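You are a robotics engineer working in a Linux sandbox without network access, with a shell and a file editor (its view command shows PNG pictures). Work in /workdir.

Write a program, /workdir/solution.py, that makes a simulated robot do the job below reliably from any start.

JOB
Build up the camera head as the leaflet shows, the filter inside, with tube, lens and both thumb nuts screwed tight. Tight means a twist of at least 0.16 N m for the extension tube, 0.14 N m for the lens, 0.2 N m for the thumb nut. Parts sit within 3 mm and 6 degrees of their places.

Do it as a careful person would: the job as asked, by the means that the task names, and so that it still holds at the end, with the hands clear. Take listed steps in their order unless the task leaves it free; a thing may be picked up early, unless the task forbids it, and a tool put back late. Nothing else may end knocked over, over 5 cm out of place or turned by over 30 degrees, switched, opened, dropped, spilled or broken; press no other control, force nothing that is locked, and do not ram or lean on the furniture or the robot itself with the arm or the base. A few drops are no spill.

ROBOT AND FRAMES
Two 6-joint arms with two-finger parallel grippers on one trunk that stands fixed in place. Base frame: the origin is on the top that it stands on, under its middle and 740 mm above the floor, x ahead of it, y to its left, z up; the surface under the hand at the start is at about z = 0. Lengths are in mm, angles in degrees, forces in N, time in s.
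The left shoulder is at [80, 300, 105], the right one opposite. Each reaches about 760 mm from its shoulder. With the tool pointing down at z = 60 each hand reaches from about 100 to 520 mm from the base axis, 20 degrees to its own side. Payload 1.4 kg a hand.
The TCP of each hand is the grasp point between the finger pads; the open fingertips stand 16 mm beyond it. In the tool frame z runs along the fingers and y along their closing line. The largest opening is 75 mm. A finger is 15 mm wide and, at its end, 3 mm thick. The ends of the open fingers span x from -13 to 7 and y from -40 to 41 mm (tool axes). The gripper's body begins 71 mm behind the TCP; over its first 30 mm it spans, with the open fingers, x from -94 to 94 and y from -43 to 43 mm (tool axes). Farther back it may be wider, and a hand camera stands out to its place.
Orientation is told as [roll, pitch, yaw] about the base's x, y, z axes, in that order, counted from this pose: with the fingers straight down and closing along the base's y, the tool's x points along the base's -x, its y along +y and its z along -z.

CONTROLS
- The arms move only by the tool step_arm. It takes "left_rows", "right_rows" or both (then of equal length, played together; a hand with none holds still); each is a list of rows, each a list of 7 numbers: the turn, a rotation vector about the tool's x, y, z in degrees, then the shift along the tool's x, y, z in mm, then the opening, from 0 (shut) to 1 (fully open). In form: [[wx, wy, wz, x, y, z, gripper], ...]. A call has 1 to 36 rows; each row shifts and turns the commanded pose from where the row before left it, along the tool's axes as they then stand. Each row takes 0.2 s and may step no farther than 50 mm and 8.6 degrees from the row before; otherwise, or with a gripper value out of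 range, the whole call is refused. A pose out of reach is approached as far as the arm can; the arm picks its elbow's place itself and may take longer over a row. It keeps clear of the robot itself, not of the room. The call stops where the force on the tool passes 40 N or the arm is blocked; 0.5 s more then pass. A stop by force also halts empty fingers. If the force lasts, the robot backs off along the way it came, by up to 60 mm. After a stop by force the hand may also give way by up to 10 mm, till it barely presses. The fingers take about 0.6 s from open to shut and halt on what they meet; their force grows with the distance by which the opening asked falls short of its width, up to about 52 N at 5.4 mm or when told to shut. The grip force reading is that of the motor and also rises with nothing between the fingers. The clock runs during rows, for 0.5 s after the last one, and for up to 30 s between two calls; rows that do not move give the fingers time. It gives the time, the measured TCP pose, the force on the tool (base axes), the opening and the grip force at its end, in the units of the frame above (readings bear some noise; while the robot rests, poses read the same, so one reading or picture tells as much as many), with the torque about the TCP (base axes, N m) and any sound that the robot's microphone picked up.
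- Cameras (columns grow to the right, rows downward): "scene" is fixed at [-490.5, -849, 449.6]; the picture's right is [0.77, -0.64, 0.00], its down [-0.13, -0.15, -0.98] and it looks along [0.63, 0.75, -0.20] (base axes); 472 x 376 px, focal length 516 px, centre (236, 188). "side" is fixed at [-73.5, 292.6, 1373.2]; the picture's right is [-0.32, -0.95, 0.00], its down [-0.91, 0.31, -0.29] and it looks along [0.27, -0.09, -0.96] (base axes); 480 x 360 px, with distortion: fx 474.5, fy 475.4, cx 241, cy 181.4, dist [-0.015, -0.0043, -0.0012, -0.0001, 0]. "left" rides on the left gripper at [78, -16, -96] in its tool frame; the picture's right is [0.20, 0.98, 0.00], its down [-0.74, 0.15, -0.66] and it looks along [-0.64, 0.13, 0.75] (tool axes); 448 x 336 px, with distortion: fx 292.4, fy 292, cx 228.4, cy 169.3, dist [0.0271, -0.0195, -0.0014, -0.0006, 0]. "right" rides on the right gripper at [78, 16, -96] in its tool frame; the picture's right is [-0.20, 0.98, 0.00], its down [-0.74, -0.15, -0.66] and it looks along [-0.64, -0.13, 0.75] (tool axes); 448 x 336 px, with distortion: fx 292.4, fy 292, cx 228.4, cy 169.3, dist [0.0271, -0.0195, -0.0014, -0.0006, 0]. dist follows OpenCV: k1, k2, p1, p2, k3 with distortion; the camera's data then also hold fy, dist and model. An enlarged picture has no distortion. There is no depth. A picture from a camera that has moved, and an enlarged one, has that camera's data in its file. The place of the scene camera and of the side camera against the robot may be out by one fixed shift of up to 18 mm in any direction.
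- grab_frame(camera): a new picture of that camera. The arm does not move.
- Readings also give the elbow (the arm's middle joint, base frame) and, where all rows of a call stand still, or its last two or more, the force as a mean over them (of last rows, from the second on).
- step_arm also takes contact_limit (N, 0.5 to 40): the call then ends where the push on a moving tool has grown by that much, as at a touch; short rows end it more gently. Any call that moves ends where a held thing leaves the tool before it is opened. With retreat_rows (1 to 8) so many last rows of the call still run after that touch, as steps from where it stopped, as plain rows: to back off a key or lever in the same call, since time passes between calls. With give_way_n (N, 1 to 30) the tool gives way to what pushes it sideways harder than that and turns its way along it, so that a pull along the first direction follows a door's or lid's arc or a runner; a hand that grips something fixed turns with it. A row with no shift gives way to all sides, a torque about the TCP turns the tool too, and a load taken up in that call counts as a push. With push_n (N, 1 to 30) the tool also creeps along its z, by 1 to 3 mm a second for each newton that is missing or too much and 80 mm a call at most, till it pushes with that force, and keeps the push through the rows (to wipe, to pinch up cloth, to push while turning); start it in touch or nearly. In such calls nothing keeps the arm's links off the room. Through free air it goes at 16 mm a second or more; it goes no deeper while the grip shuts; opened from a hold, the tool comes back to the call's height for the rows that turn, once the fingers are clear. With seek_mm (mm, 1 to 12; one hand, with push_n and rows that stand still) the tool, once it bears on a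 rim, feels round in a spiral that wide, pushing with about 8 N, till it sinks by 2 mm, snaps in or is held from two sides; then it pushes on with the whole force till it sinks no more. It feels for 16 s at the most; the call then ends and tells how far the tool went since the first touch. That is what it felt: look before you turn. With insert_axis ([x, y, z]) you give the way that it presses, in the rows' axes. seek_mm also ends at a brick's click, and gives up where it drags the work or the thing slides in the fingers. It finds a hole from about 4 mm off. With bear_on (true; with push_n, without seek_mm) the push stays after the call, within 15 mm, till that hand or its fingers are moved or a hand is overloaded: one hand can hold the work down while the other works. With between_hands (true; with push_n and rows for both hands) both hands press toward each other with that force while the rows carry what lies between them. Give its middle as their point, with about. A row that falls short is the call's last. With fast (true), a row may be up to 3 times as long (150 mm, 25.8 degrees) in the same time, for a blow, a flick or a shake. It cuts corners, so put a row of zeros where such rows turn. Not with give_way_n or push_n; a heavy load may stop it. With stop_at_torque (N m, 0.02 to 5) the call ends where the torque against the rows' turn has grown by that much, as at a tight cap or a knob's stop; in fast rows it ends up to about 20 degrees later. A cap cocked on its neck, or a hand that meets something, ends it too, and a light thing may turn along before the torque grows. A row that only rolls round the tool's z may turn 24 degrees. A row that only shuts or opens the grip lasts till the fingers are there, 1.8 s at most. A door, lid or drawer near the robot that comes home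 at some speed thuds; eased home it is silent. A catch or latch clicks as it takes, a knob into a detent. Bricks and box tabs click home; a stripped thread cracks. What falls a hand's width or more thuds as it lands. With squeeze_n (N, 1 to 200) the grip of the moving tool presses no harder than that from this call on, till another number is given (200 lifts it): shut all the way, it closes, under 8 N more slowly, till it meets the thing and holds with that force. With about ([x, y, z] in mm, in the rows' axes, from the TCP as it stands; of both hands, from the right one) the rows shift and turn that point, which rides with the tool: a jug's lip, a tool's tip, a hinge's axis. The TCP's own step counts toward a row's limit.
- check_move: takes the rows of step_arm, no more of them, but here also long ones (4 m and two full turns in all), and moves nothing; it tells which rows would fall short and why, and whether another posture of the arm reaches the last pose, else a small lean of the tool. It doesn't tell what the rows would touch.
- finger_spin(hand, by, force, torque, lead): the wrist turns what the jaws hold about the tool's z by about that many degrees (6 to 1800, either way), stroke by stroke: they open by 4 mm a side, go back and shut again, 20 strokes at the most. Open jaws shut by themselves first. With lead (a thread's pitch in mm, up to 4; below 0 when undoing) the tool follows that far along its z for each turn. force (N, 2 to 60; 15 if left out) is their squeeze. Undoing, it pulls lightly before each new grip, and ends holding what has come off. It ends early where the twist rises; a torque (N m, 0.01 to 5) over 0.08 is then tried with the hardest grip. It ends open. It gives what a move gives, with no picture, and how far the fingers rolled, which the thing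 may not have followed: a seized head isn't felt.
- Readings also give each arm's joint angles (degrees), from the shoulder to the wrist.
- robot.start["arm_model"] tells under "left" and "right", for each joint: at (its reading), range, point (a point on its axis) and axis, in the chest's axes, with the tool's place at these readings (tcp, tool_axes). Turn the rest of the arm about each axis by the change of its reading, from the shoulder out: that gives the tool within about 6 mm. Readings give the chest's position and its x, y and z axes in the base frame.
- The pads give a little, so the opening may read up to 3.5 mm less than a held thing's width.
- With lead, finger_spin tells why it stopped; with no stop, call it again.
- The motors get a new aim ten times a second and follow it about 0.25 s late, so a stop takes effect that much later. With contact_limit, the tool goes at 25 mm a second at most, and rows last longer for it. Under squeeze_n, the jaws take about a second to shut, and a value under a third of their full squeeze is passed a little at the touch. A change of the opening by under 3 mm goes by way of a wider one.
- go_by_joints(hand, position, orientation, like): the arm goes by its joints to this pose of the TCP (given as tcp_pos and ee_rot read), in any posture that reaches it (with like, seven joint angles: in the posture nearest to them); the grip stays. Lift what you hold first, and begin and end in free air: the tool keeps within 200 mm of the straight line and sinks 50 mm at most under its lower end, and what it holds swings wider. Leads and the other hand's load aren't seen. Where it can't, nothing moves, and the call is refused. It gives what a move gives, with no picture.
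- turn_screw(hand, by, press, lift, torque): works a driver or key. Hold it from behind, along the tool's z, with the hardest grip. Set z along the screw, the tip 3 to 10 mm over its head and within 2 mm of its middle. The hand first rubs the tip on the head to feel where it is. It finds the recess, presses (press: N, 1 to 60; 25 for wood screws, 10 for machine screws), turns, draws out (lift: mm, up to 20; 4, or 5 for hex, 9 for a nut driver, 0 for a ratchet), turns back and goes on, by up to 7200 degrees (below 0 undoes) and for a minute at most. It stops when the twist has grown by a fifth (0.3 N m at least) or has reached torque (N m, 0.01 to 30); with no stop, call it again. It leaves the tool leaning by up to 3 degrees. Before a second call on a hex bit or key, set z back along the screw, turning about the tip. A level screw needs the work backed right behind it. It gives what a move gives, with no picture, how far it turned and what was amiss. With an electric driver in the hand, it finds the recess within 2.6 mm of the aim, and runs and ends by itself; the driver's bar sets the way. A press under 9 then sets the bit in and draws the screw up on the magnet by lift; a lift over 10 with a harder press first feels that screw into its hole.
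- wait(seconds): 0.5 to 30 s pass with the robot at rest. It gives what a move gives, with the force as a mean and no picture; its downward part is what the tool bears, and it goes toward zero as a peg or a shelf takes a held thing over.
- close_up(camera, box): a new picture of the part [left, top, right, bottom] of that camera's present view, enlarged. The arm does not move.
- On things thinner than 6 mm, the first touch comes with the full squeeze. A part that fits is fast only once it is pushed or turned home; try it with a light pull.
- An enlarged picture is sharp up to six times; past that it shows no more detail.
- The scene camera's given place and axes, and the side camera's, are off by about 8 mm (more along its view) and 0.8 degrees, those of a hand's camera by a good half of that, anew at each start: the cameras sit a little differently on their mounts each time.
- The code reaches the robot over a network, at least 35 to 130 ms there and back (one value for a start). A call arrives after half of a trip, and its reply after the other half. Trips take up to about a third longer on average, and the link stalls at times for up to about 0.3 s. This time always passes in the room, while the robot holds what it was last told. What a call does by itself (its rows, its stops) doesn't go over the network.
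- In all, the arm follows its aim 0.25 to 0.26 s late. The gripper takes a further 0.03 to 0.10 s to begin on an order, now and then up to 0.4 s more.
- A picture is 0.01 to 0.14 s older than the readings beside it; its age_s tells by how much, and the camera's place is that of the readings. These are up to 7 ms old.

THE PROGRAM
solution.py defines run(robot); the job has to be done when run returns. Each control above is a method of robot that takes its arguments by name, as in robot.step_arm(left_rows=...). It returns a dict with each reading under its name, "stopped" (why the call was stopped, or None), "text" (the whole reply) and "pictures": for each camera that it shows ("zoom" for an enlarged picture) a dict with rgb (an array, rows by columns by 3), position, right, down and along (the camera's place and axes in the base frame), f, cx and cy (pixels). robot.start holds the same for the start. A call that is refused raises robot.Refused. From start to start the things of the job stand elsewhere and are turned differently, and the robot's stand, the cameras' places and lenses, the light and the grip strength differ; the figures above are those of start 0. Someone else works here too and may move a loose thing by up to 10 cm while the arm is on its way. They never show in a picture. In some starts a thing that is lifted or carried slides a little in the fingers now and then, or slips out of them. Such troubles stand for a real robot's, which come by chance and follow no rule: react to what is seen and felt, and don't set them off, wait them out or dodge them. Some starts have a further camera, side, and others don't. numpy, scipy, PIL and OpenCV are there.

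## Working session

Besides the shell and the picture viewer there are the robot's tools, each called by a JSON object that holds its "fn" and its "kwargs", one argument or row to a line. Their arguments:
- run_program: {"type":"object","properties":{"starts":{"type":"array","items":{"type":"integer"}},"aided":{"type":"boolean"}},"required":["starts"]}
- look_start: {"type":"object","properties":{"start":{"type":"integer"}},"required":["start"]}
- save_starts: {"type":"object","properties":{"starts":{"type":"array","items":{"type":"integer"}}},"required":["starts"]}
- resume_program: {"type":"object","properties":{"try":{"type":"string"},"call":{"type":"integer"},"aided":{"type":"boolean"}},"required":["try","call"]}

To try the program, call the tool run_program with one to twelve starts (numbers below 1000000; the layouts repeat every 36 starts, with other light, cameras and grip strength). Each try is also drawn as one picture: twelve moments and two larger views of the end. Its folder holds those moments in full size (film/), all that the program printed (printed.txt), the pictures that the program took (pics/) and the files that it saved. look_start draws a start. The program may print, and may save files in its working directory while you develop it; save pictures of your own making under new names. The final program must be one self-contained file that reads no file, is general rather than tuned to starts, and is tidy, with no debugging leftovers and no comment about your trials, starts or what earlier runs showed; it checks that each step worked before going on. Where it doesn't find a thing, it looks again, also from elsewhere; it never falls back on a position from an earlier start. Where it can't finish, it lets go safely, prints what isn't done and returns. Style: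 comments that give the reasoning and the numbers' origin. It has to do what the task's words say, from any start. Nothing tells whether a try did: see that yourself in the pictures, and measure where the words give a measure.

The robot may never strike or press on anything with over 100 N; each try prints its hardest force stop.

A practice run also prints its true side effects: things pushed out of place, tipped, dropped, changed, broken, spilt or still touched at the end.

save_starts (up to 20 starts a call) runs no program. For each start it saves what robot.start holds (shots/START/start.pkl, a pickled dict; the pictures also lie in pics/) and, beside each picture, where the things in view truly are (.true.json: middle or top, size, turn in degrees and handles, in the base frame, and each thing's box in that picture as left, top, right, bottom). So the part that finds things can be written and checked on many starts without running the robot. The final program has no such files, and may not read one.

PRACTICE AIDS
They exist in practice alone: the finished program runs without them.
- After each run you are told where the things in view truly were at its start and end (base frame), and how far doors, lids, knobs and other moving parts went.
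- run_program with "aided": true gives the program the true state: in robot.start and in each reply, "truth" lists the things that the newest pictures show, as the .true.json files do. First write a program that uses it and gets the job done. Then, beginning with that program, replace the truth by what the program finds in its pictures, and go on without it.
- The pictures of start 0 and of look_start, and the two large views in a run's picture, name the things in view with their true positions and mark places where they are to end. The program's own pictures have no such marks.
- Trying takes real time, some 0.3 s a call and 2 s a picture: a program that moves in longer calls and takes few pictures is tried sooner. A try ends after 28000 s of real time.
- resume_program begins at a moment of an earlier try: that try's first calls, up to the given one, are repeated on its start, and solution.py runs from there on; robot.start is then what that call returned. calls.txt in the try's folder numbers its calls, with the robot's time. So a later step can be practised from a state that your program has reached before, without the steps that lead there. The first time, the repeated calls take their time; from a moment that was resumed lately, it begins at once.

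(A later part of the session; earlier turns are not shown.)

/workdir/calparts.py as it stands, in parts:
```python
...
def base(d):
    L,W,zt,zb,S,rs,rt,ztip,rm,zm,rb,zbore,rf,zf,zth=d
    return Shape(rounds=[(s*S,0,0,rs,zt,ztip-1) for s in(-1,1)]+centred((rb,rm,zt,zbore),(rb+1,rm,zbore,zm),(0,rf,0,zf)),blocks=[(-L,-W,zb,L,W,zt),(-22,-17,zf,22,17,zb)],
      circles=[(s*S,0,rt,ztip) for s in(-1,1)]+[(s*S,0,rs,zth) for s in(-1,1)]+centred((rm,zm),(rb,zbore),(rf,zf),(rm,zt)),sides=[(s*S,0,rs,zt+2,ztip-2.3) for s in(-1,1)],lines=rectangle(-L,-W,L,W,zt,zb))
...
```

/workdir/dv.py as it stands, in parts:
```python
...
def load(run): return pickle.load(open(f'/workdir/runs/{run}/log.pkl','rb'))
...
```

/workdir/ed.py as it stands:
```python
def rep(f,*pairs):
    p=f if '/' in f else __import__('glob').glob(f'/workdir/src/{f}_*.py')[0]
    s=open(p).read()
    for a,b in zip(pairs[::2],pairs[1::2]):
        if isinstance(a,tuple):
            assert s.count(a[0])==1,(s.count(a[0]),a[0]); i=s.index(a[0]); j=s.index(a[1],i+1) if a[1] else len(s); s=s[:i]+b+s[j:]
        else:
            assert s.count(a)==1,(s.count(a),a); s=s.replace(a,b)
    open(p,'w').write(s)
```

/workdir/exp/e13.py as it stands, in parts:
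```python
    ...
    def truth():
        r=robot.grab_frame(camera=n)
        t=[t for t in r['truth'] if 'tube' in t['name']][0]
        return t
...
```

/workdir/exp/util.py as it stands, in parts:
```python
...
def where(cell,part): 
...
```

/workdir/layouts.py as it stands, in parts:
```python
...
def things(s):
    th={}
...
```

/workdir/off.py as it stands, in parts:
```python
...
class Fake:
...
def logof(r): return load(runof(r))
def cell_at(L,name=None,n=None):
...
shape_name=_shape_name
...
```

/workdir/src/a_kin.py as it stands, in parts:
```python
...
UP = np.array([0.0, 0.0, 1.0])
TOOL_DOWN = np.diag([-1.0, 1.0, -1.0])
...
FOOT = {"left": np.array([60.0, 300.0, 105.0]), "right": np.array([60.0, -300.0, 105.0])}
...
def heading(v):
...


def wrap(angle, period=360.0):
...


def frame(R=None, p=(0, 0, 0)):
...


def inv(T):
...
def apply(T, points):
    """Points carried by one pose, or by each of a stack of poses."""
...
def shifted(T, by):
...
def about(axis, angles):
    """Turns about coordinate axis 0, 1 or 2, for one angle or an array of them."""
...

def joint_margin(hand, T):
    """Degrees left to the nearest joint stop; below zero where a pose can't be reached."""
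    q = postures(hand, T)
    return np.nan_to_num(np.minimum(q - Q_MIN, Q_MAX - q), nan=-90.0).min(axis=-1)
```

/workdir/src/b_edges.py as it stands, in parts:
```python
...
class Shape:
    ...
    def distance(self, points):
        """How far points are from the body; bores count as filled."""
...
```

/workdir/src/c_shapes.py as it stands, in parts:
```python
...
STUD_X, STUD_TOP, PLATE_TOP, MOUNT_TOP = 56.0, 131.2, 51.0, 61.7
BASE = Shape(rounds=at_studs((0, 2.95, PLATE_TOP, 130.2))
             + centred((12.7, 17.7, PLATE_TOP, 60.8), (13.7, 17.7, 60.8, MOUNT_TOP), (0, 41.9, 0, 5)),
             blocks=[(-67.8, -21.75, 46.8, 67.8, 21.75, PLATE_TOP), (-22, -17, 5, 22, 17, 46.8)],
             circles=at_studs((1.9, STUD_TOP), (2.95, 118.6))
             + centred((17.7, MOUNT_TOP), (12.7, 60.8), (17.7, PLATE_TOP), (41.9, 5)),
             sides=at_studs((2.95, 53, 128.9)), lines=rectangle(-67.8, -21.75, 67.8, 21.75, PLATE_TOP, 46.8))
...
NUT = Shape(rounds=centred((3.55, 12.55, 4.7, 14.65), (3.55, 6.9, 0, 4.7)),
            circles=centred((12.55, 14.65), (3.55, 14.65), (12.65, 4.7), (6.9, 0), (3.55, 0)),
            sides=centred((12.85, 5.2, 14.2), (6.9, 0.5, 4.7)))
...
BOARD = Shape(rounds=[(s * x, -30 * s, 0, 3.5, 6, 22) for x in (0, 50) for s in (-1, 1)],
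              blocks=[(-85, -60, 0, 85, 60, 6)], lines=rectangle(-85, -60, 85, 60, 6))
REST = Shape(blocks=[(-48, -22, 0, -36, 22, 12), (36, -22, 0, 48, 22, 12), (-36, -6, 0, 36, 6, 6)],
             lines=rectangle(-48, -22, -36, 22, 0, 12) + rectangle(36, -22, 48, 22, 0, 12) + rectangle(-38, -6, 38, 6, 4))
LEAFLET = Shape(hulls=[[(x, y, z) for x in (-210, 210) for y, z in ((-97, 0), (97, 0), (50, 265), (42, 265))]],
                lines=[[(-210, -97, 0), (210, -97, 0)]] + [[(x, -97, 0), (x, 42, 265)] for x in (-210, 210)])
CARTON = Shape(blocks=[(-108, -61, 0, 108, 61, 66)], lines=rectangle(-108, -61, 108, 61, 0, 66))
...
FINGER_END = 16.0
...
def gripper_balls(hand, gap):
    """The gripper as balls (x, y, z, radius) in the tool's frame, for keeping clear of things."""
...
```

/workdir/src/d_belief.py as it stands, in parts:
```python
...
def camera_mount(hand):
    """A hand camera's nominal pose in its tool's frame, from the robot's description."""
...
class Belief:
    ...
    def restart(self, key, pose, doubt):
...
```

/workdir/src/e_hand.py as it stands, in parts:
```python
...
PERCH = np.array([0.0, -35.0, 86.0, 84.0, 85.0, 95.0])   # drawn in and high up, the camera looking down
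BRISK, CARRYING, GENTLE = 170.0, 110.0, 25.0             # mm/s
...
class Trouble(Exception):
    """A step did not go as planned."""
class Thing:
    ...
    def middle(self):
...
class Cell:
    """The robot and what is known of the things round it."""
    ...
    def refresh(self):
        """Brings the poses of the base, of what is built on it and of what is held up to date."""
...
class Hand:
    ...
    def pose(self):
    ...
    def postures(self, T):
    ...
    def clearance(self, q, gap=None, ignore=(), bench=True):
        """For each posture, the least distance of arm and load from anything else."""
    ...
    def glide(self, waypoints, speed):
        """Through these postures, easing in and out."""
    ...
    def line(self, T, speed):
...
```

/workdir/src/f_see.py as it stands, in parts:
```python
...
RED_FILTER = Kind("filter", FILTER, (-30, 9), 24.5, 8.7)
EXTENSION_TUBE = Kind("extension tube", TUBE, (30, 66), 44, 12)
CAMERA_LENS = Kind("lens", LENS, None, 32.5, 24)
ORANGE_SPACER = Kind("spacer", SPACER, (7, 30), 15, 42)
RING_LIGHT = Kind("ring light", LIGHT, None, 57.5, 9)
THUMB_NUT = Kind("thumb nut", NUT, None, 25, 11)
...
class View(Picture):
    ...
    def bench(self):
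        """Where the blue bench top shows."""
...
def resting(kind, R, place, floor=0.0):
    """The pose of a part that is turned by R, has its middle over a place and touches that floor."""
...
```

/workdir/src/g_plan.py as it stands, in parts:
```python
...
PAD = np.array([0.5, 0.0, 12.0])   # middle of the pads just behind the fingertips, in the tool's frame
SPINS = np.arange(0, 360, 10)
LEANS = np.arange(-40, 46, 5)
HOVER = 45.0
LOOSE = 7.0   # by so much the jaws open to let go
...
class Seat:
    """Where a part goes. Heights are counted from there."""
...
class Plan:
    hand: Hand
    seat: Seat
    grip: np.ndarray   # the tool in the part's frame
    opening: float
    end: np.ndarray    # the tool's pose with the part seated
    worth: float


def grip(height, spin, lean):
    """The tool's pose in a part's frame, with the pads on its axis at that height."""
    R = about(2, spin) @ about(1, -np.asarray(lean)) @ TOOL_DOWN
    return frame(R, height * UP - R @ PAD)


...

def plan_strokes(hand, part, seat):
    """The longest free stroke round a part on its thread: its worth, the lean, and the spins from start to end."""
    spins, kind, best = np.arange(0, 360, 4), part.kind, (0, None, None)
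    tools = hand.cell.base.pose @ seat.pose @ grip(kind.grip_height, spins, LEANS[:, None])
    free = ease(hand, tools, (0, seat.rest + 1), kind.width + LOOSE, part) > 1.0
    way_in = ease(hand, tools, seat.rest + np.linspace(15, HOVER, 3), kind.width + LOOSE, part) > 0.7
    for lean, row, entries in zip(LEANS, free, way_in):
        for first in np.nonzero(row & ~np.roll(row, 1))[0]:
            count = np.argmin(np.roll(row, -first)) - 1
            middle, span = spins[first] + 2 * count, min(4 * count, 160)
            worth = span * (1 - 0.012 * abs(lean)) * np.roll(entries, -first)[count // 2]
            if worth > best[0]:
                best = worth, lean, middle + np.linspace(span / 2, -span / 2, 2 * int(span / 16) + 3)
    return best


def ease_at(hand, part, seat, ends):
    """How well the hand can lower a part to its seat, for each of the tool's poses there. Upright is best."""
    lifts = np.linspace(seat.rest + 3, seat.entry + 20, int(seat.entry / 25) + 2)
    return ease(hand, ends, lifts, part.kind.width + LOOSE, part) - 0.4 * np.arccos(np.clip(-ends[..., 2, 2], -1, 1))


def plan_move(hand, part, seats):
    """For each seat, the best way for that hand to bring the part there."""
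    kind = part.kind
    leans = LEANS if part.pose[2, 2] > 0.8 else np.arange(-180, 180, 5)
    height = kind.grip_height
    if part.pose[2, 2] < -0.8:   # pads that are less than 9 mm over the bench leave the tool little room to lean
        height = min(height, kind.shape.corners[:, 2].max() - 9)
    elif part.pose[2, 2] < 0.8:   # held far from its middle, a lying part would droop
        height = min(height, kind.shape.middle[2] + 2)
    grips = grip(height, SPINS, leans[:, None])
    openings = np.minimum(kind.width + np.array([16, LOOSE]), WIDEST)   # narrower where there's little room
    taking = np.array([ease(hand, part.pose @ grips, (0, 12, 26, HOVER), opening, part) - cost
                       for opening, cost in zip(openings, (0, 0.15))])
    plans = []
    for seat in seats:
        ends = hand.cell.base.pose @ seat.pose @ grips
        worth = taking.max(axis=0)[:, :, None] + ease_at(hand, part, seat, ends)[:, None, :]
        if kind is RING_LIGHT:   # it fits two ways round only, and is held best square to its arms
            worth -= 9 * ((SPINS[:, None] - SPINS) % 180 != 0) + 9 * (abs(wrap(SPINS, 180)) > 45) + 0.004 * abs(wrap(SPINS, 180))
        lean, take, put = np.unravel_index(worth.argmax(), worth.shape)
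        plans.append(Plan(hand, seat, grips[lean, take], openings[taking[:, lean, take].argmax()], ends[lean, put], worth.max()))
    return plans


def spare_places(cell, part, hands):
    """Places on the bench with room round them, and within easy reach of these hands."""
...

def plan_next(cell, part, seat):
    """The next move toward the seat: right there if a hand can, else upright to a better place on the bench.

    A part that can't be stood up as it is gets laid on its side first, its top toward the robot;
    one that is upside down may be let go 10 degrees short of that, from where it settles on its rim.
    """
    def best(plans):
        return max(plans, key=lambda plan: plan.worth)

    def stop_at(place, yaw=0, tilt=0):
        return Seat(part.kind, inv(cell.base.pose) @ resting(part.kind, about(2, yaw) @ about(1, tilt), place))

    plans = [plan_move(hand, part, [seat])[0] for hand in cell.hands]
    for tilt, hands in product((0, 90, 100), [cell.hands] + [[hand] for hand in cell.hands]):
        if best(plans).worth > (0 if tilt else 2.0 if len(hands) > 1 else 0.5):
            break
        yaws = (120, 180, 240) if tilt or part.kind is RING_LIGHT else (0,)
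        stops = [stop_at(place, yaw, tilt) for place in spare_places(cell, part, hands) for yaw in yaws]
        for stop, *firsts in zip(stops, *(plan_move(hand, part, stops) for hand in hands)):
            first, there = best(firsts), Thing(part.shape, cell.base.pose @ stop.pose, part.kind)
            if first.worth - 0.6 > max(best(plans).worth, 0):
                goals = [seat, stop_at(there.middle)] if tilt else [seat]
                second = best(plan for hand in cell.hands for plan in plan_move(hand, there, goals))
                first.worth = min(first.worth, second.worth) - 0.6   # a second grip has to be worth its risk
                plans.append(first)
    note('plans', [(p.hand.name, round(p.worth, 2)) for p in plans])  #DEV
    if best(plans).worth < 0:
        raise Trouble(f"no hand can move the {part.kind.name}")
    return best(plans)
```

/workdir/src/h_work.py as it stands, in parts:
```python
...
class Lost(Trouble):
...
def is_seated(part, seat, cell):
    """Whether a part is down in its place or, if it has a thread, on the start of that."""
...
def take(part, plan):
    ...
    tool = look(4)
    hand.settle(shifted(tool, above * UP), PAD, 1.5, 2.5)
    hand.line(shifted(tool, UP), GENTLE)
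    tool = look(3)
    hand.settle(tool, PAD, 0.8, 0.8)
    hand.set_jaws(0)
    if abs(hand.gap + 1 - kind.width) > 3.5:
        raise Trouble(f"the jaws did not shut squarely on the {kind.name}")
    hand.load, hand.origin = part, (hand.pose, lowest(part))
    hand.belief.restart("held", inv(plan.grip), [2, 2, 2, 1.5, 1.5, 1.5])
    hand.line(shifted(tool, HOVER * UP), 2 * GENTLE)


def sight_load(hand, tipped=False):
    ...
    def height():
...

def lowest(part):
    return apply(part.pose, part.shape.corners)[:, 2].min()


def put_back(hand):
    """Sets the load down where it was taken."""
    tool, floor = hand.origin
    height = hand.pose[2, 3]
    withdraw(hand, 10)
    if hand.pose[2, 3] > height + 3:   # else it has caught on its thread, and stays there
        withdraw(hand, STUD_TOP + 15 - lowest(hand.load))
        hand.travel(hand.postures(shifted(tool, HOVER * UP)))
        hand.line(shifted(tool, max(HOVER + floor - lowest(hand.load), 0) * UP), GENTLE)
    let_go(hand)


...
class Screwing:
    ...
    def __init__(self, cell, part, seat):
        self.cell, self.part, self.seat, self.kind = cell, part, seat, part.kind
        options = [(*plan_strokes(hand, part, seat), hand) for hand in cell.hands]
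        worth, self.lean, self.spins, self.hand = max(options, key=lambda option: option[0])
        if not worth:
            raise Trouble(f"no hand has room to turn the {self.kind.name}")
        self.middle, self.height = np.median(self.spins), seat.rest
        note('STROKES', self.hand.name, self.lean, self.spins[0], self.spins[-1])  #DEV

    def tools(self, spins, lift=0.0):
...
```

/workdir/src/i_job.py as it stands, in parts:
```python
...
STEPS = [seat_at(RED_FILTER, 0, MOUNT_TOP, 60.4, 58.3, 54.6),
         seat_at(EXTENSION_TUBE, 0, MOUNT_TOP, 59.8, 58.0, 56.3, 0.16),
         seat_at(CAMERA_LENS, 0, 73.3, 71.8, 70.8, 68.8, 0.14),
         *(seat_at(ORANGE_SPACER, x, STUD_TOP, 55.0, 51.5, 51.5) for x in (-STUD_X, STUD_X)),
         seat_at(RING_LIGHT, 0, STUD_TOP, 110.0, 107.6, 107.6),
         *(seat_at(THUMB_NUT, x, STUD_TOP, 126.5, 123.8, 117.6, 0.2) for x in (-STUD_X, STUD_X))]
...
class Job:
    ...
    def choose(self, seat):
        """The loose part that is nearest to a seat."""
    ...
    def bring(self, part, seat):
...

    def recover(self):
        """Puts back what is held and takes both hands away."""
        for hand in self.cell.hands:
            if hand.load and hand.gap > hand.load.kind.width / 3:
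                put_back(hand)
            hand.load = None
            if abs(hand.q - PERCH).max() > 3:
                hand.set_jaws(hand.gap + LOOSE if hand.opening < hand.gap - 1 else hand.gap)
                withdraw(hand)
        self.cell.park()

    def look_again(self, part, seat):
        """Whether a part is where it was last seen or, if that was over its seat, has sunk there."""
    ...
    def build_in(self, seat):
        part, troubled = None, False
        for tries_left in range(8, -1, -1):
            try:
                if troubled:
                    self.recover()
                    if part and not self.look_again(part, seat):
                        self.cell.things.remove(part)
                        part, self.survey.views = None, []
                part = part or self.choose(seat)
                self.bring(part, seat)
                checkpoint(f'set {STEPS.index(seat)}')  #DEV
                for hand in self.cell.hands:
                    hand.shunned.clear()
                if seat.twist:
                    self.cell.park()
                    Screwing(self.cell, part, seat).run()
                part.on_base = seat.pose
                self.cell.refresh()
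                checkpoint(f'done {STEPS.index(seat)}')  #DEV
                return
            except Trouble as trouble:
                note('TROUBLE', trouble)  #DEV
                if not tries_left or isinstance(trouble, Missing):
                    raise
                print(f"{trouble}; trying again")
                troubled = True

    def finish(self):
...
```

```bash
cd /workdir; python3 - <<'E'
from ed import rep
rep('a',("\n\ndef joint_margin",None),"")
rep('g',
"""    opening: float
    end: np.ndarray    # the tool's pose with the part seated
""","""    opening: float
    aside: np.ndarray  # the shift that frees the part for lifting
    end: np.ndarray    # the tool's pose with the part seated
""",
("def grip(","def plan_strokes"),
'''class HemmedIn(Trouble):
    """No hand has the room or the reach that a step needs."""


def grip(height, spin, lean):
    """The tool's pose in a part's frame, with the pads on its axis at that height.

    A leaning fingertip's corner reaches lower, so it is set higher by as much.
    """
    R = about(2, spin) @ about(1, -np.asarray(lean)) @ TOOL_DOWN
    return frame(R, np.multiply.outer(height + 1.5 * np.sin(np.radians(2 * lean)), UP) - R @ PAD)


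def upward(*lifts):
    return np.outer(lifts, UP)


def lowest(part):
    return apply(part.pose, part.shape.corners)[:, 2].min()


def way_aside(cell, part):
    """The least shift after which a part on the bench can rise past the base's plate and what is built on it."""
    overhead = [thing for thing in cell.things if thing is cell.base or thing.on_base is not None]
    swept = apply(part.pose, part.shape.skin) + upward(*range(14, 130, 4))[:, None]
    for length in range(0, 61, 6) if lowest(part) < PLATE_TOP / 2 else ():
        shifts = length * about(2, range(0, 360, 30 if length else 360))[:, :, 0]
        room = [min(thing.distance(swept + shift).min() for thing in overhead) for shift in shifts]
        if max(room) > 8:
            return shifts[np.argmax(room)]
    return np.zeros(3)


def ease(hand, tools, shifts, gap, part):
    """How well the hand can stand round a part, at these shifts from each tool pose; below 0 if it can't.

    Clearance counts up to 12 mm, distance from the joint stops up to 15 degrees.
    """
    flat = tools.reshape(-1, 4, 4)
    q = np.array([hand.postures(shifted(flat, shift)) for shift in shifts])
    margin = np.minimum(hand.margin(q), np.nan_to_num(q[..., 2]) - 22).min(axis=0)   # at 14 degrees the elbow is straight
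    room, usable = np.full(len(flat), 12.0), margin > 2
    balls = gripper_balls(hand.name, round(gap))
    # Over the bench, the gripper needs more room the farther from its tips, for an error in its lean.
    heights = apply(flat, balls[:, :3])[..., 2] - balls[:, 3] - 0.04 * (FINGER_END - balls[:, 2])
    usable &= heights.min(axis=1) + shifts[:, 2].min() > 0.5
    for shifted_q in q:
        if usable.any():
            room[usable] = np.minimum(room[usable], hand.clearance(shifted_q[usable], gap, [part], bench=False))
            usable &= room > 1
    worth = np.sqrt(room.clip(0, 12) / 12) + 0.5 * np.sqrt(margin.clip(0, 15) / 15)
    for tool in hand.shunned:
        alike = np.einsum("nij,ij->n", flat[:, :3, :3], tool[:3, :3]) > 1 + 2 * np.cos(np.radians(25))
        worth -= 0.2 * (alike & (np.linalg.norm(flat[:, :3, 3] - tool[:3, 3], axis=1) < 30))
    return np.where(usable, worth, -9).reshape(tools.shape[:-2])


''',
"(0, seat.rest + 1), kind.width","upward(0, seat.rest + 1), kind.width",
"seat.rest + np.linspace(15, HOVER, 3), kind","upward(15, 30, HOVER) + seat.rest * UP, kind",
("def ease_at","def plan_move"),
'''def ease_at(hand, part, seat, ends):
    """How well the hand can lower a part to its seat, for each of the tool's poses there. Upright is best."""
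    lifts = upward(*np.linspace(seat.rest + 3, seat.entry + 20, int(seat.entry / 25) + 2))
    lean = np.degrees(np.arccos(np.clip(-ends[..., 2, 2], -1, 1)))
    worth = ease(hand, ends, lifts, part.kind.width + LOOSE, part) - 0.007 * lean
    if seat.entry and seat.pose[2, 3] + seat.entry < STUD_TOP - 1:   # a stud may hide the part from the camera
        eyes = (inv(hand.cell.base.pose) @ ends @ camera_mount(hand.name))[..., :3, 3]
        worth -= 0.3 * (abs(eyes[..., 1]) < 0.25 * abs(eyes[..., 0]))
    # The filter has least play, and a flat view tells too little of its distance: a second grip is the lesser risk.
    return worth - 0.8 * (part.kind is RED_FILTER and seat.entry > 0) * (lean > 23)


''',
"""    taking = np.array([ease(hand, part.pose @ grips, (0, 12, 26, HOVER), opening, part) - cost
                       for opening, cost in zip(openings, (0, 0.15))])
""","""    aside = way_aside(hand.cell, part)
    shifts = np.unique(np.vstack([upward(0, 12, 26, HOVER), upward(12, 26, HOVER) + aside]), axis=0)
    taking = np.array([ease(hand, part.pose @ grips, shifts, opening, part) - cost for opening, cost in zip(openings, (0, 0.15))])
""",
"""        plans.append(Plan(hand, seat, grips[lean, take], openings[taking[:, lean, take].argmax()], ends[lean, put], worth.max()))
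""","""        opening = openings[taking[:, lean, take].argmax()]
        plans.append(Plan(hand, seat, grips[lean, take], opening, aside, ends[lean, put], worth.max()))
""",
("def plan_next","    plans = [plan_move(hand, part, [seat])[0]"),
'''def stop_at(cell, kind, place, yaw=0, tilt=0):
    """A seat on the bench."""
    return Seat(kind, inv(cell.base.pose) @ resting(kind, about(2, yaw) @ about(1, tilt), place))


def plan_next(cell, part, seat):
    """The next move toward the seat: right there if a hand can, else upright to a better place on the bench.

    A part that can't be stood up as it is gets laid on its side first, its top toward the robot;
    one that is upside down may be let go 10 degrees short of that, from where it settles on its rim.
    """
    def best(plans):
        return max(plans, key=lambda plan: plan.worth)

''',
"stop_at(place, yaw, tilt) for","stop_at(cell, part.kind, place, yaw, tilt) for",
"stop_at(there.middle)","stop_at(cell, part.kind, there.middle)",
'raise Trouble(f"no hand can move','raise HemmedIn(f"no hand can move')
rep('h',
("def lowest(part)","def put_back"),"",
"""    hand.load, hand.origin = part, (hand.pose, lowest(part))
""","""    hand.load, hand.origin = part, (shifted(hand.pose, plan.aside), lowest(part))
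""",
"""    hand.line(shifted(tool, HOVER * UP), 2 * GENTLE)

""","""    if plan.aside.any():
        hand.glide(hand.postures(shifted(tool, np.array([8 * UP, 12 * UP + plan.aside]))), GENTLE)
    hand.line(shifted(tool, plan.aside + HOVER * UP), 2 * GENTLE)

""",
'raise Trouble(f"no hand has room','raise HemmedIn(f"no hand has room')
rep('i',
"    def recover(self):",
'''    def make_room(self, part):
        """Takes the loose part that is nearest to this one away to a spare place."""
        cell = self.cell
        near = [thing for thing in cell.things if thing.kind and thing.on_base is None and 0 < thing.distance(part.middle) < 130]
        for other in sorted(near, key=lambda thing: thing.distance(part.middle + 40 * UP))[:1]:
            for place in spare_places(cell, other, cell.hands)[:1]:
                self.bring(other, stop_at(cell, other.kind, place))

    def recover(self):''',
"""        part, troubled = None, False
""","""        part = last_trouble = None
""",
"""                if troubled:
                    self.recover()
                    if part and not self.look_again(part, seat):
                        self.cell.things.remove(part)
                        part, self.survey.views = None, []
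""","""                if last_trouble:
                    self.recover()
                    if part and not self.look_again(part, seat):
                        self.cell.things.remove(part)
                        part, self.survey.views = None, []
                    elif isinstance(last_trouble, HemmedIn):
                        self.make_room(part)
""",
"                troubled = True\n","                last_trouble = trouble\n")
E
cat > dry.py <<'E'
"""dry.py seed layouts... : plans the whole job from the true layout, with random joint offsets (-m: parts moved at random)"""
from off import *
from layouts import things as truth
import time
BASES=pickle.load(open('bases.pkl','rb'))
KINDS={'extension tube':EXTENSION_TUBE,'lens':CAMERA_LENS,'red filter':RED_FILTER,'ring light':RING_LIGHT,'spacer':ORANGE_SPACER,'thumb nut':THUMB_NUT}
def make(s,rng,move=False):
    cell=Cell(Fake());cell.unmapped.clear();b=cell.belief
    for h in cell.hands:
        h.q=PERCH;h.gap=75;b.x[b.slots[h.name,'zero']]=rng.normal(size=6)*[1.2,.4,.5,2.5,1.8,2]
    x,y,a=BASES[s];b.restart('base',frame(about(2,a),(x,y,0)),[1]*6);cell.base=Thing(BASE,b.pose('base'));cell.things.append(cell.base)
    for t in truth(s):
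        c=np.array(t['centre']);sh={'leaflet':LEAFLET,'light rest':REST,'optics board':BOARD,'box of nitrile gloves':CARTON}.get(t['name'])
        if sh: cell.things.append(Thing(sh,frame(about(2,t['yaw']),c*(1,1,0))))
        elif t['name'] in KINDS:
            k=KINDS[t['name']];R=about(2,t['yaw'])@about(1,t['tilt']);cell.things.append(Thing(k.shape,frame(R,c-R@k.shape.middle),k))
    for t in cell.things:
        while move and t.kind:
            P=resting(t.kind,about(2,rng.uniform(0,360)),t.middle+about(2,rng.uniform(0,360))[:,0]*rng.uniform(30,100));pts=apply(P,t.shape.skin)
            if min(o.distance(pts).min() for o in cell.things if o is not t)>5 and min(np.linalg.norm((P[:3,3]-f)[:2]) for f in FOOT.values())<590: t.pose=P;break
    return cell
def dry_bring(job,part,seat,out):
    cell=job.cell
    for _ in range(6):
        if is_seated(part,seat,cell): return
        p=plan_next(cell,part,seat);lean=np.degrees(np.arctan2(p.grip[2,0],-p.grip[2,2]))
        out.append(f"{part.kind.name.split()[-1][:3]}{p.hand.name[0].upper()}{-lean:.0f}:{p.worth:.1f}"+('' if p.seat in STEPS else '>')+(f'~{np.linalg.norm(p.aside):.0f}' if p.aside.any() else ''))
        part.pose=p.end@inv(p.grip)
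    raise Trouble('loop')
if __name__=='__main__':
  a=[x for x in sys.argv[1:] if x[0]!='-']
  for s in map(int,a[1:]):
    cell=make(s,np.random.default_rng([s,int(a[0])]),'-m' in sys.argv);job=Job.__new__(Job);job.cell=cell;out=[];t=time.time()
    job.bring=lambda part,seat:dry_bring(job,part,seat,out)
    for seat in STEPS:
        part=job.choose(seat)
        for k in range(4):
            try:
                if k: job.make_room(part)
                job.bring(part,seat)
                if seat.twist:
                    w=max((plan_strokes(h,part,seat) for h in cell.hands),key=lambda o:o[0])
                    if not w[0]: raise HemmedIn('strokes')
                    if w[0]<60 or abs(w[1])>25: out.append(f'[{w[1]},{np.ptp(w[2]):.0f}]')
                break
            except Trouble as e: out.append(f'!!{e} {part.middle.round()}')
        part.on_base=seat.pose;cell.refresh()
    if '-q' not in sys.argv or any('!' in o for o in out): print(s,f'{time.time()-t:.0f}s',' '.join(out),flush=True)
E
export OMP_NUM_THREADS=1; (python3 dry.py 0 $(seq 0 17) > v/d1.txt 2>&1 & python3 dry.py 0 $(seq 18 35) > v/d2.txt 2>&1; wait); cat v/d1.txt v/d2.txt
```

```text
0 53s filL5:2.6 tubL5:2.9 [25,72] lenL10:2.9 !!no hand can move the spacer [386. 175.  28.] spaL-0:3.0> !!no hand can move the spacer [386. 175.  28.] !!no hand can move the spacer [386. 175.  28.] !!no hand can move the spacer [386. 175.  28.] spaL20:2.7 ligL15:2.4 nutL30:2.8 nutL15:2.9
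1 15s filR20:2.4 tubR-10:2.8 [25,72] lenR-10:2.9 spaR20:2.7 spaR25:2.6 ligR25:2.8 nutR-30:2.7 nutR15:2.9
2 17s filR-5:2.1~6 tubR10:2.9 [25,72] lenL25:2.8 spaR25:2.6 spaR30:2.6 ligR25:2.7 nutR20:2.9 nutR25:2.8
3 19s filL-0:2.5 tubL10:2.9 [25,72] lenR20:2.9 spaR25:2.6 spaL25:2.6 ligL30:2.8 nutR25:2.8 nutR35:2.8
4 21s filL15:2.5 tubR5:2.9 [25,72] lenR5:2.9 spaR20:2.7 spaR25:2.6 ligR35:2.7 nutL40:2.7 nutR20:2.9
5 19s filL-0:2.5 tubL20:2.8 [25,72] lenL15:2.9 spaR25:2.6 spaL25:2.6 ligR35:2.8 nutR25:2.8 nutL20:2.9
6 22s filR-0:2.5 tubL10:2.7 [25,72] lenL15:2.9 spaR25:2.6 spaL25:2.6 ligR25:2.8 nutR15:2.9 nutR25:2.8
7 20s filL15:2.3 tubL20:2.8 [25,72] lenR15:2.9 spaR25:2.6 spaL70:2.3 ligR20:2.7 nutR20:2.9 nutR25:2.8
8 17s filL5:2.6 tubL-0:2.9 [25,72] lenL10:2.9 spaL25:2.6 spaL25:2.6 ligL30:2.6 nutL20:2.9 nutL-25:2.8
9 21s filL15:2.5 tubR10:2.9 [25,72] lenL30:2.8~6 spaL35:2.6 spaL25:2.6 ligR30:2.8 nutR20:2.9 nutL20:2.9
10 20s filR-10:2.1 tubL20:2.8 [25,72] lenR15:2.9 spaR25:2.6 spaL25:2.6 ligR30:2.8 nutR-25:2.3 nutR25:2.8
11 115s filL20:2.4 tubL25:2.8 [25,72] lenL20:2.8 spaL40:2.5 spaL30:2.6 !!no hand can move the ring light [419. -45.   8.] !!no hand can move the ring light [419. -45.   8.] !!no hand can move the ring light [419. -45.   8.] !!no hand can move the ring light [419. -45.   8.] nutR30:2.8 [35,116] nutL25:2.8
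12 19s filR-15:2.3 tubL10:2.9 [25,72] lenL15:2.9 spaL30:2.6 spaL25:2.6 ligR40:2.6~18 nutR20:2.8 nutL20:2.9
13 72s filL-0:2.6 tubL10:2.9 [25,72] lenR10:2.9 spaL30:2.6 spaL30:2.6 ligR-20:2.7 !!no hand can move the thumb nut [281.  32.   8.] !!no hand can move the thumb nut [281.  32.   8.] !!no hand can move the thumb nut [281.  32.   8.] !!no hand can move the thumb nut [281.  32.   8.] nutR20:2.8
14 16s filL20:2.4 tubL20:2.8 [25,72] lenL25:2.8 spaR25:2.6 spaL30:2.6 ligR45:2.4~6 nutR20:2.9 nutR25:2.8
15 33s filL-25:2.0> filL-0:2.6 tubL5:2.9 [25,72] lenL10:2.9 spaL25:2.6 spaL20:2.6 ligR45:2.6~42 nutL20:2.9 nutR30:2.8
16 21s filL-0:2.6 tubL25:2.8 [25,72] lenL-40:2.7 spaL25:2.6 spaL20:2.7 ligL15:2.8 nutL-25:2.8 nutL20:2.9
17 15s filL15:2.5 tubL5:2.9 [25,68] lenL10:2.9 spaL25:2.6 spaL25:2.6 ligL-25:2.3~36 nutL20:2.9 nutL20:2.9
18 51s filL20:2.4 tubR10:2.8 [25,72] lenL20:2.9 spaR25:2.6 spaL30:2.6 ligR30:2.8 !!no hand can move the thumb nut [418.  -6.   8.] !!no hand can move the thumb nut [418.  -6.   8.] !!no hand can move the thumb nut [418.  -6.   8.] !!no hand can move the thumb nut [418.  -6.   8.] nutR25:2.8
19 31s filL-0:2.6 tubL5:2.9 [25,72] lenL10:2.9 spaR25:2.6 spaL25:2.6 ligR-5:1.9> ligR25:2.8 nutL-30:2.8 nutL15:2.9
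20 46s !!no hand can move the filter [134. 231.   5.] ligL-0:3.0> !!no hand can move the filter [134. 231.   5.] lenL-5:2.9> filL-25:1.4> filL-0:2.6 tubL10:2.9 [25,72] lenL-10:2.9 spaL20:2.7 spaL25:2.6 ligL15:2.8 nutL10:2.8 nutL15:2.9
21 17s filR-0:2.5 tubR5:2.9 [25,72] lenR-10:2.9 spaR-35:2.0 spaR25:2.6 ligR20:2.6 nutR-35:2.5 nutR20:2.9
22 21s filL15:2.5 tubR10:2.9 [25,72] lenR15:2.9 spaR25:2.6 spaL30:2.6 ligR30:2.8 nutR20:2.9 nutR25:2.8
23 16s filL10:2.5 tubL15:2.9 [25,68] lenL15:2.9 spaL30:2.6 spaL25:2.6 ligL30:2.7 nutR30:2.8 nutL20:2.9
24 18s filL-0:2.6 tubL-0:3.0 [20,56] lenL5:2.9 spaL20:2.6 spaL20:2.7 ligL30:2.7 nutL15:2.9 nutL15:2.9
25 34s filL-0:2.0> filR-0:2.6 tubR5:2.9 [25,72] lenR25:2.8 spaR20:2.7 spaR25:2.6 ligR25:2.8 nutR15:2.9 nutR-20:2.6
26 22s filR-0:2.6 tubR-0:2.9 [25,72] lenR5:2.9 spaR-40:2.5 spaL30:2.6 ligL45:2.0 nutR15:2.9 nutR15:2.9
27 19s filL15:2.4 tubR15:2.9 [25,72] lenL20:2.9 spaL40:2.5 spaL30:2.6 ligR20:2.6 nutR20:2.9 nutL25:2.8
28 16s filL10:2.4 tubL-0:3.0 [20,56] lenL-10:2.8 spaL25:2.6 spaL-40:2.3 ligL-10:2.4~6 nutL-25:2.8 nutL15:2.9
29 33s filL-30:1.9> filR10:2.5 tubL20:2.8 [25,72] lenL20:2.9 spaR25:2.6 spaL25:2.6 ligR-20:2.7 nutR20:2.9 nutL40:2.7
30 18s filL5:2.6 tubL15:2.8 [25,68] lenL10:2.9 spaR35:2.5 spaL25:2.6 ligR35:2.8 nutL-35:2.5 nutL-30:2.8
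31 22s filL5:2.6 tubL5:2.9 [25,72] lenL10:2.9 spaL-60:2.4 spaL-25:2.0 ligL20:2.8 nutL20:2.9 nutL15:2.9
32 20s filL5:2.1~6 tubL5:2.5 [25,72] lenL15:2.9 spaR25:2.6 spaL20:2.5 ligR25:2.8 nutR20:2.9 nutR25:2.8
33 32s filL10:2.0> filR-0:2.6 tubR-0:2.9 [25,72] lenL35:2.8 spaR20:2.7 spaR25:2.6 ligR-25:2.8 nutR-10:2.7 nutR20:2.9
34 18s filL15:2.5 tubR10:2.9 [25,72] lenL20:2.9 spaR25:2.6 spaL25:2.6 ligR30:2.7 nutR-20:2.8 nutR-25:2.6
35 15s filL-0:2.6 tubL-0:3.0 [20,56] lenL-0:2.9~12 spaL20:2.7 spaL20:2.7 ligL45:2.6 nutL15:2.9 nutL25:2.8
```

```bash
cd /workdir; cat > t35.py <<'E'
from off import *
B=pickle.load(open('bases.pkl','rb'));N={}
for d in sorted(glob.glob('runs/02[1-9]_*')):
    s=int(d.split('start')[1]);L=logof(d[5:])
    try: c=cell_at(L,name='found')
    except IndexError: continue
    N[s%36]=[(shape_name(t.shape),t.pose,t.kind and t.kind.name) for t in c.things[3:]]
    print(s%36,np.round(B[s%36]),c.base.pose[:2,3].round(),round(heading(c.base.pose[:3,0])%180),len(c.things),end=' | ')
pickle.dump(N,open('found.pkl','wb'))
E
python3 t35.py; python3 - <<'E'
from ed import rep
rep('/workdir/dry.py',"    for t in cell.things:\n        while move","""    F=pickle.load(open('found.pkl','rb')).get(s)
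    if F:
        b.restart('base',F[0][1],[1]*6);cell.refresh()
        for name,pose,kind in F:
            if name in('LIGHT','LEAFLET'): next(t for t in cell.things if t.shape is globals()[name]).pose=pose
    for t in cell.things:
        while move""")
E
cat > t36.py <<'E'
from dry import *
def taking(cell,part):
    G=part.pose@grip(part.kind.grip_height,SPINS,LEANS[:,None]);a=way_aside(cell,part)
    S=np.unique(np.vstack([upward(0, 12, 26, HOVER), upward(12, 26, HOVER) + a]), axis=0)
    return max((ease(h,G,S,part.kind.width+7,part)-9*(part.kind is RING_LIGHT)*(abs(wrap(SPINS,180))>45)).max() for h in cell.hands)
for s in range(36):
    cell=make(s,np.random.default_rng([s,0]));out=[]
    for part in [t for t in cell.things if t.kind and cell.base.distance(t.middle)<70 and t.pose[2,2]>.8]:
        n=next(i for i,st in enumerate(STEPS) if st.kind is part.kind);all_=cell.things
        w0=taking(cell,part);early=[st.kind for st in STEPS[:n]]
        cell.things=[t for t in all_ if t.kind not in early]
        for st in STEPS[:n]: t=Thing(st.kind.shape,cell.base.pose@st.pose);t.on_base=st.pose;cell.things.append(t)
        w1=taking(cell,part);cell.things=all_
        if w1<1.4: out.append(f'{part.kind.name} {(inv(cell.base.pose)@part.pose)[:2,3].round()} d{cell.base.distance(part.middle):.0f} start {w0:.2f} turn {w1:.2f}')
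    if out: print(s,*out)
E
python3 t36.py
```

```text
0 [374. 113.  90.] [374. 112.] 92 16 | 1 [ 365. -159.   90.] [ 359. -161.] 88 16 | 2 [380. -54.  91.] [372. -42.] 92 16 | 3 [370.  63.  90.] [363.  52.] 90 16 | 4 [320. -96.  90.] [309. -94.] 91 16 | 5 [380.  51.  91.] [377.  71.] 93 16 | 6 [322.   2.  90.] [315.   2.] 90 15 | 7 [372. -41.  90.] [370. -47.] 91 16 | 8 [374. 153.  90.] [363. 154.] 91 15 | 9 [366. -52.  90.] [382. -39.] 92 16 | 10 [370. -54.  90.] [366. -48.] 90 15 | 11 [416. -32. 178.] [377. 247.] 90 15 | 12 [375.  46.  90.] [371.  57.] 91 16 | 13 [305.  -3.  90.] [313.   6.] 91 15 | 14 [368. -50.  90.] [364. -51.] 90 16 | 15 [320.  89.  89.] [327. 104.] 91 16 | 16 [319.  94.  90.] [318. 102.] 90 15 | 17 [381. 201.  90.] [365. 204.] 91 16 | 18 [385. -34.  90.] [374. -59.] 88 16 | 19 [295.  39.  89.] [268.  48.] 90 16 | 20 [276. 147.  91.] [272. 148.] 90 16 | 21 [ 376. -151.   91.] [ 376. -148.] 91 16 | 22 [377. -49.  91.] [365. -54.] 89 16 | 23 [383. 106.  90.] [364.  97.] 89 16 | 0 spacer [ 62. -15.] d19 start -9.00 turn -9.00
10 thumb nut [-52. -51.] d32 start 1.50 turn 1.37
13 thumb nut [28. 31.] d3 start 0.57 turn -9.00Traceback (most recent call last):
  File "/workdir/t36.py", line 7, in <module>
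    cell=make(s,np.random.default_rng([s,0]));out=[]
  File "/workdir/dry.py", line 21, in make
    if name in('LIGHT','LEAFLET'): next(t for t in cell.things if t.shape is globals()[name]).pose=pose
                                   ~~~~^^^^^^^^^^^^^^^^^^^^^^^^^^^^^^^^^^^^^^^^^^^^^^^^^^^^^^
StopIteration
```

```bash
cd /workdir; python3 - <<'E'
from ed import rep
rep('/workdir/dry.py',("        for name,pose,kind in F:","    for t in cell.things:\n        while move"),"""        K={k.name:k for k in KINDS.values()};cell.things[4:]=[Thing(globals()[n],p,K.get(k)) for n,p,k in F[1:]]
        if sum(t.kind is THUMB_NUT for t in cell.things)<2: cell.things.append(Thing(NUT,frame(p=(419,-100,0)),THUMB_NUT))
""","x,y,a=BASES[s];","x,y,a=BASES[s];x=round((x-20)/50)*50+20;y=round(y/50)*50;")
E
python3 t36.py
```

```text
0 spacer [ 74. -16.] d20 start 1.08 turn 1.08
13 thumb nut [32. 38.] d9 start 0.99 turn 1.13
17 ring light [-77. -14.] d32 start 0.90 turn 0.90
18 thumb nut [ 44. -47.] d22 start 1.10 turn 1.10
21 spacer [85. -4.] d25 start 1.37 turn 1.37
26 ring light [ -0. -76.] d34 start 1.33 turn 1.20
28 ring light [-76. -71.] d61 start 1.50 turn 1.36
32 extension tube [ 83. -60.] d53 start 1.23 turn 1.23 filter [-10. -37.] d6 start 1.03 turn 1.03
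```

```bash
cd /workdir; python3 - <<'E'
from ed import rep
rep('g',"""            usable &= room > 1
    worth = np.sqrt(room.clip(0, 12) / 12) + 0.5""","""            usable &= room > -1.5
    worth = np.sqrt(room.clip(0, 12) / 12) + 0.2 * room.clip(None, 0) + 0.5""",
"""    Clearance counts up to 12 mm, distance from the joint stops up to 15 degrees.
""","""    Clearance counts up to 12 mm, distance from the joint stops up to 15 degrees.
    Where nothing else will do, the soft arm may just brush a thing.
""")
E
export OMP_NUM_THREADS=1; (python3 dry.py 1 -q $(seq 0 17) > v/d1.txt 2>&1 & python3 dry.py 1 -q $(seq 18 35) > v/d2.txt 2>&1; wait); cat v/d1.txt v/d2.txt; python3 build.py exp/none.py
```

```text
Traceback (most recent call last):
  File "/workdir/dry.py", line 41, in <module>
    part=job.choose(seat)
  File "/workdir/src/i_job.py", line 59, in choose
    part = min(loose, key=lambda thing: np.linalg.norm(thing.middle - place), default=None) or self.survey.find(seat.kind)
                                                                                               ^^^^^^^^^^^
AttributeError: 'Job' object has no attribute 'survey'
1955 lines
```

```bash
cd /workdir; python3 - <<'E'
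from ed import rep
rep('/workdir/dry.py',"    if F:\n","    if F and s!=6:\n")
E
export OMP_NUM_THREADS=1; nohup python3 dry.py 1 -q $(seq 6 17) > v/d1.txt 2>&1 &
nohup python3 dry.py 2 -q -m $(seq 0 35) > v/d2.txt 2>&1 &
```

```text
(no output)
```

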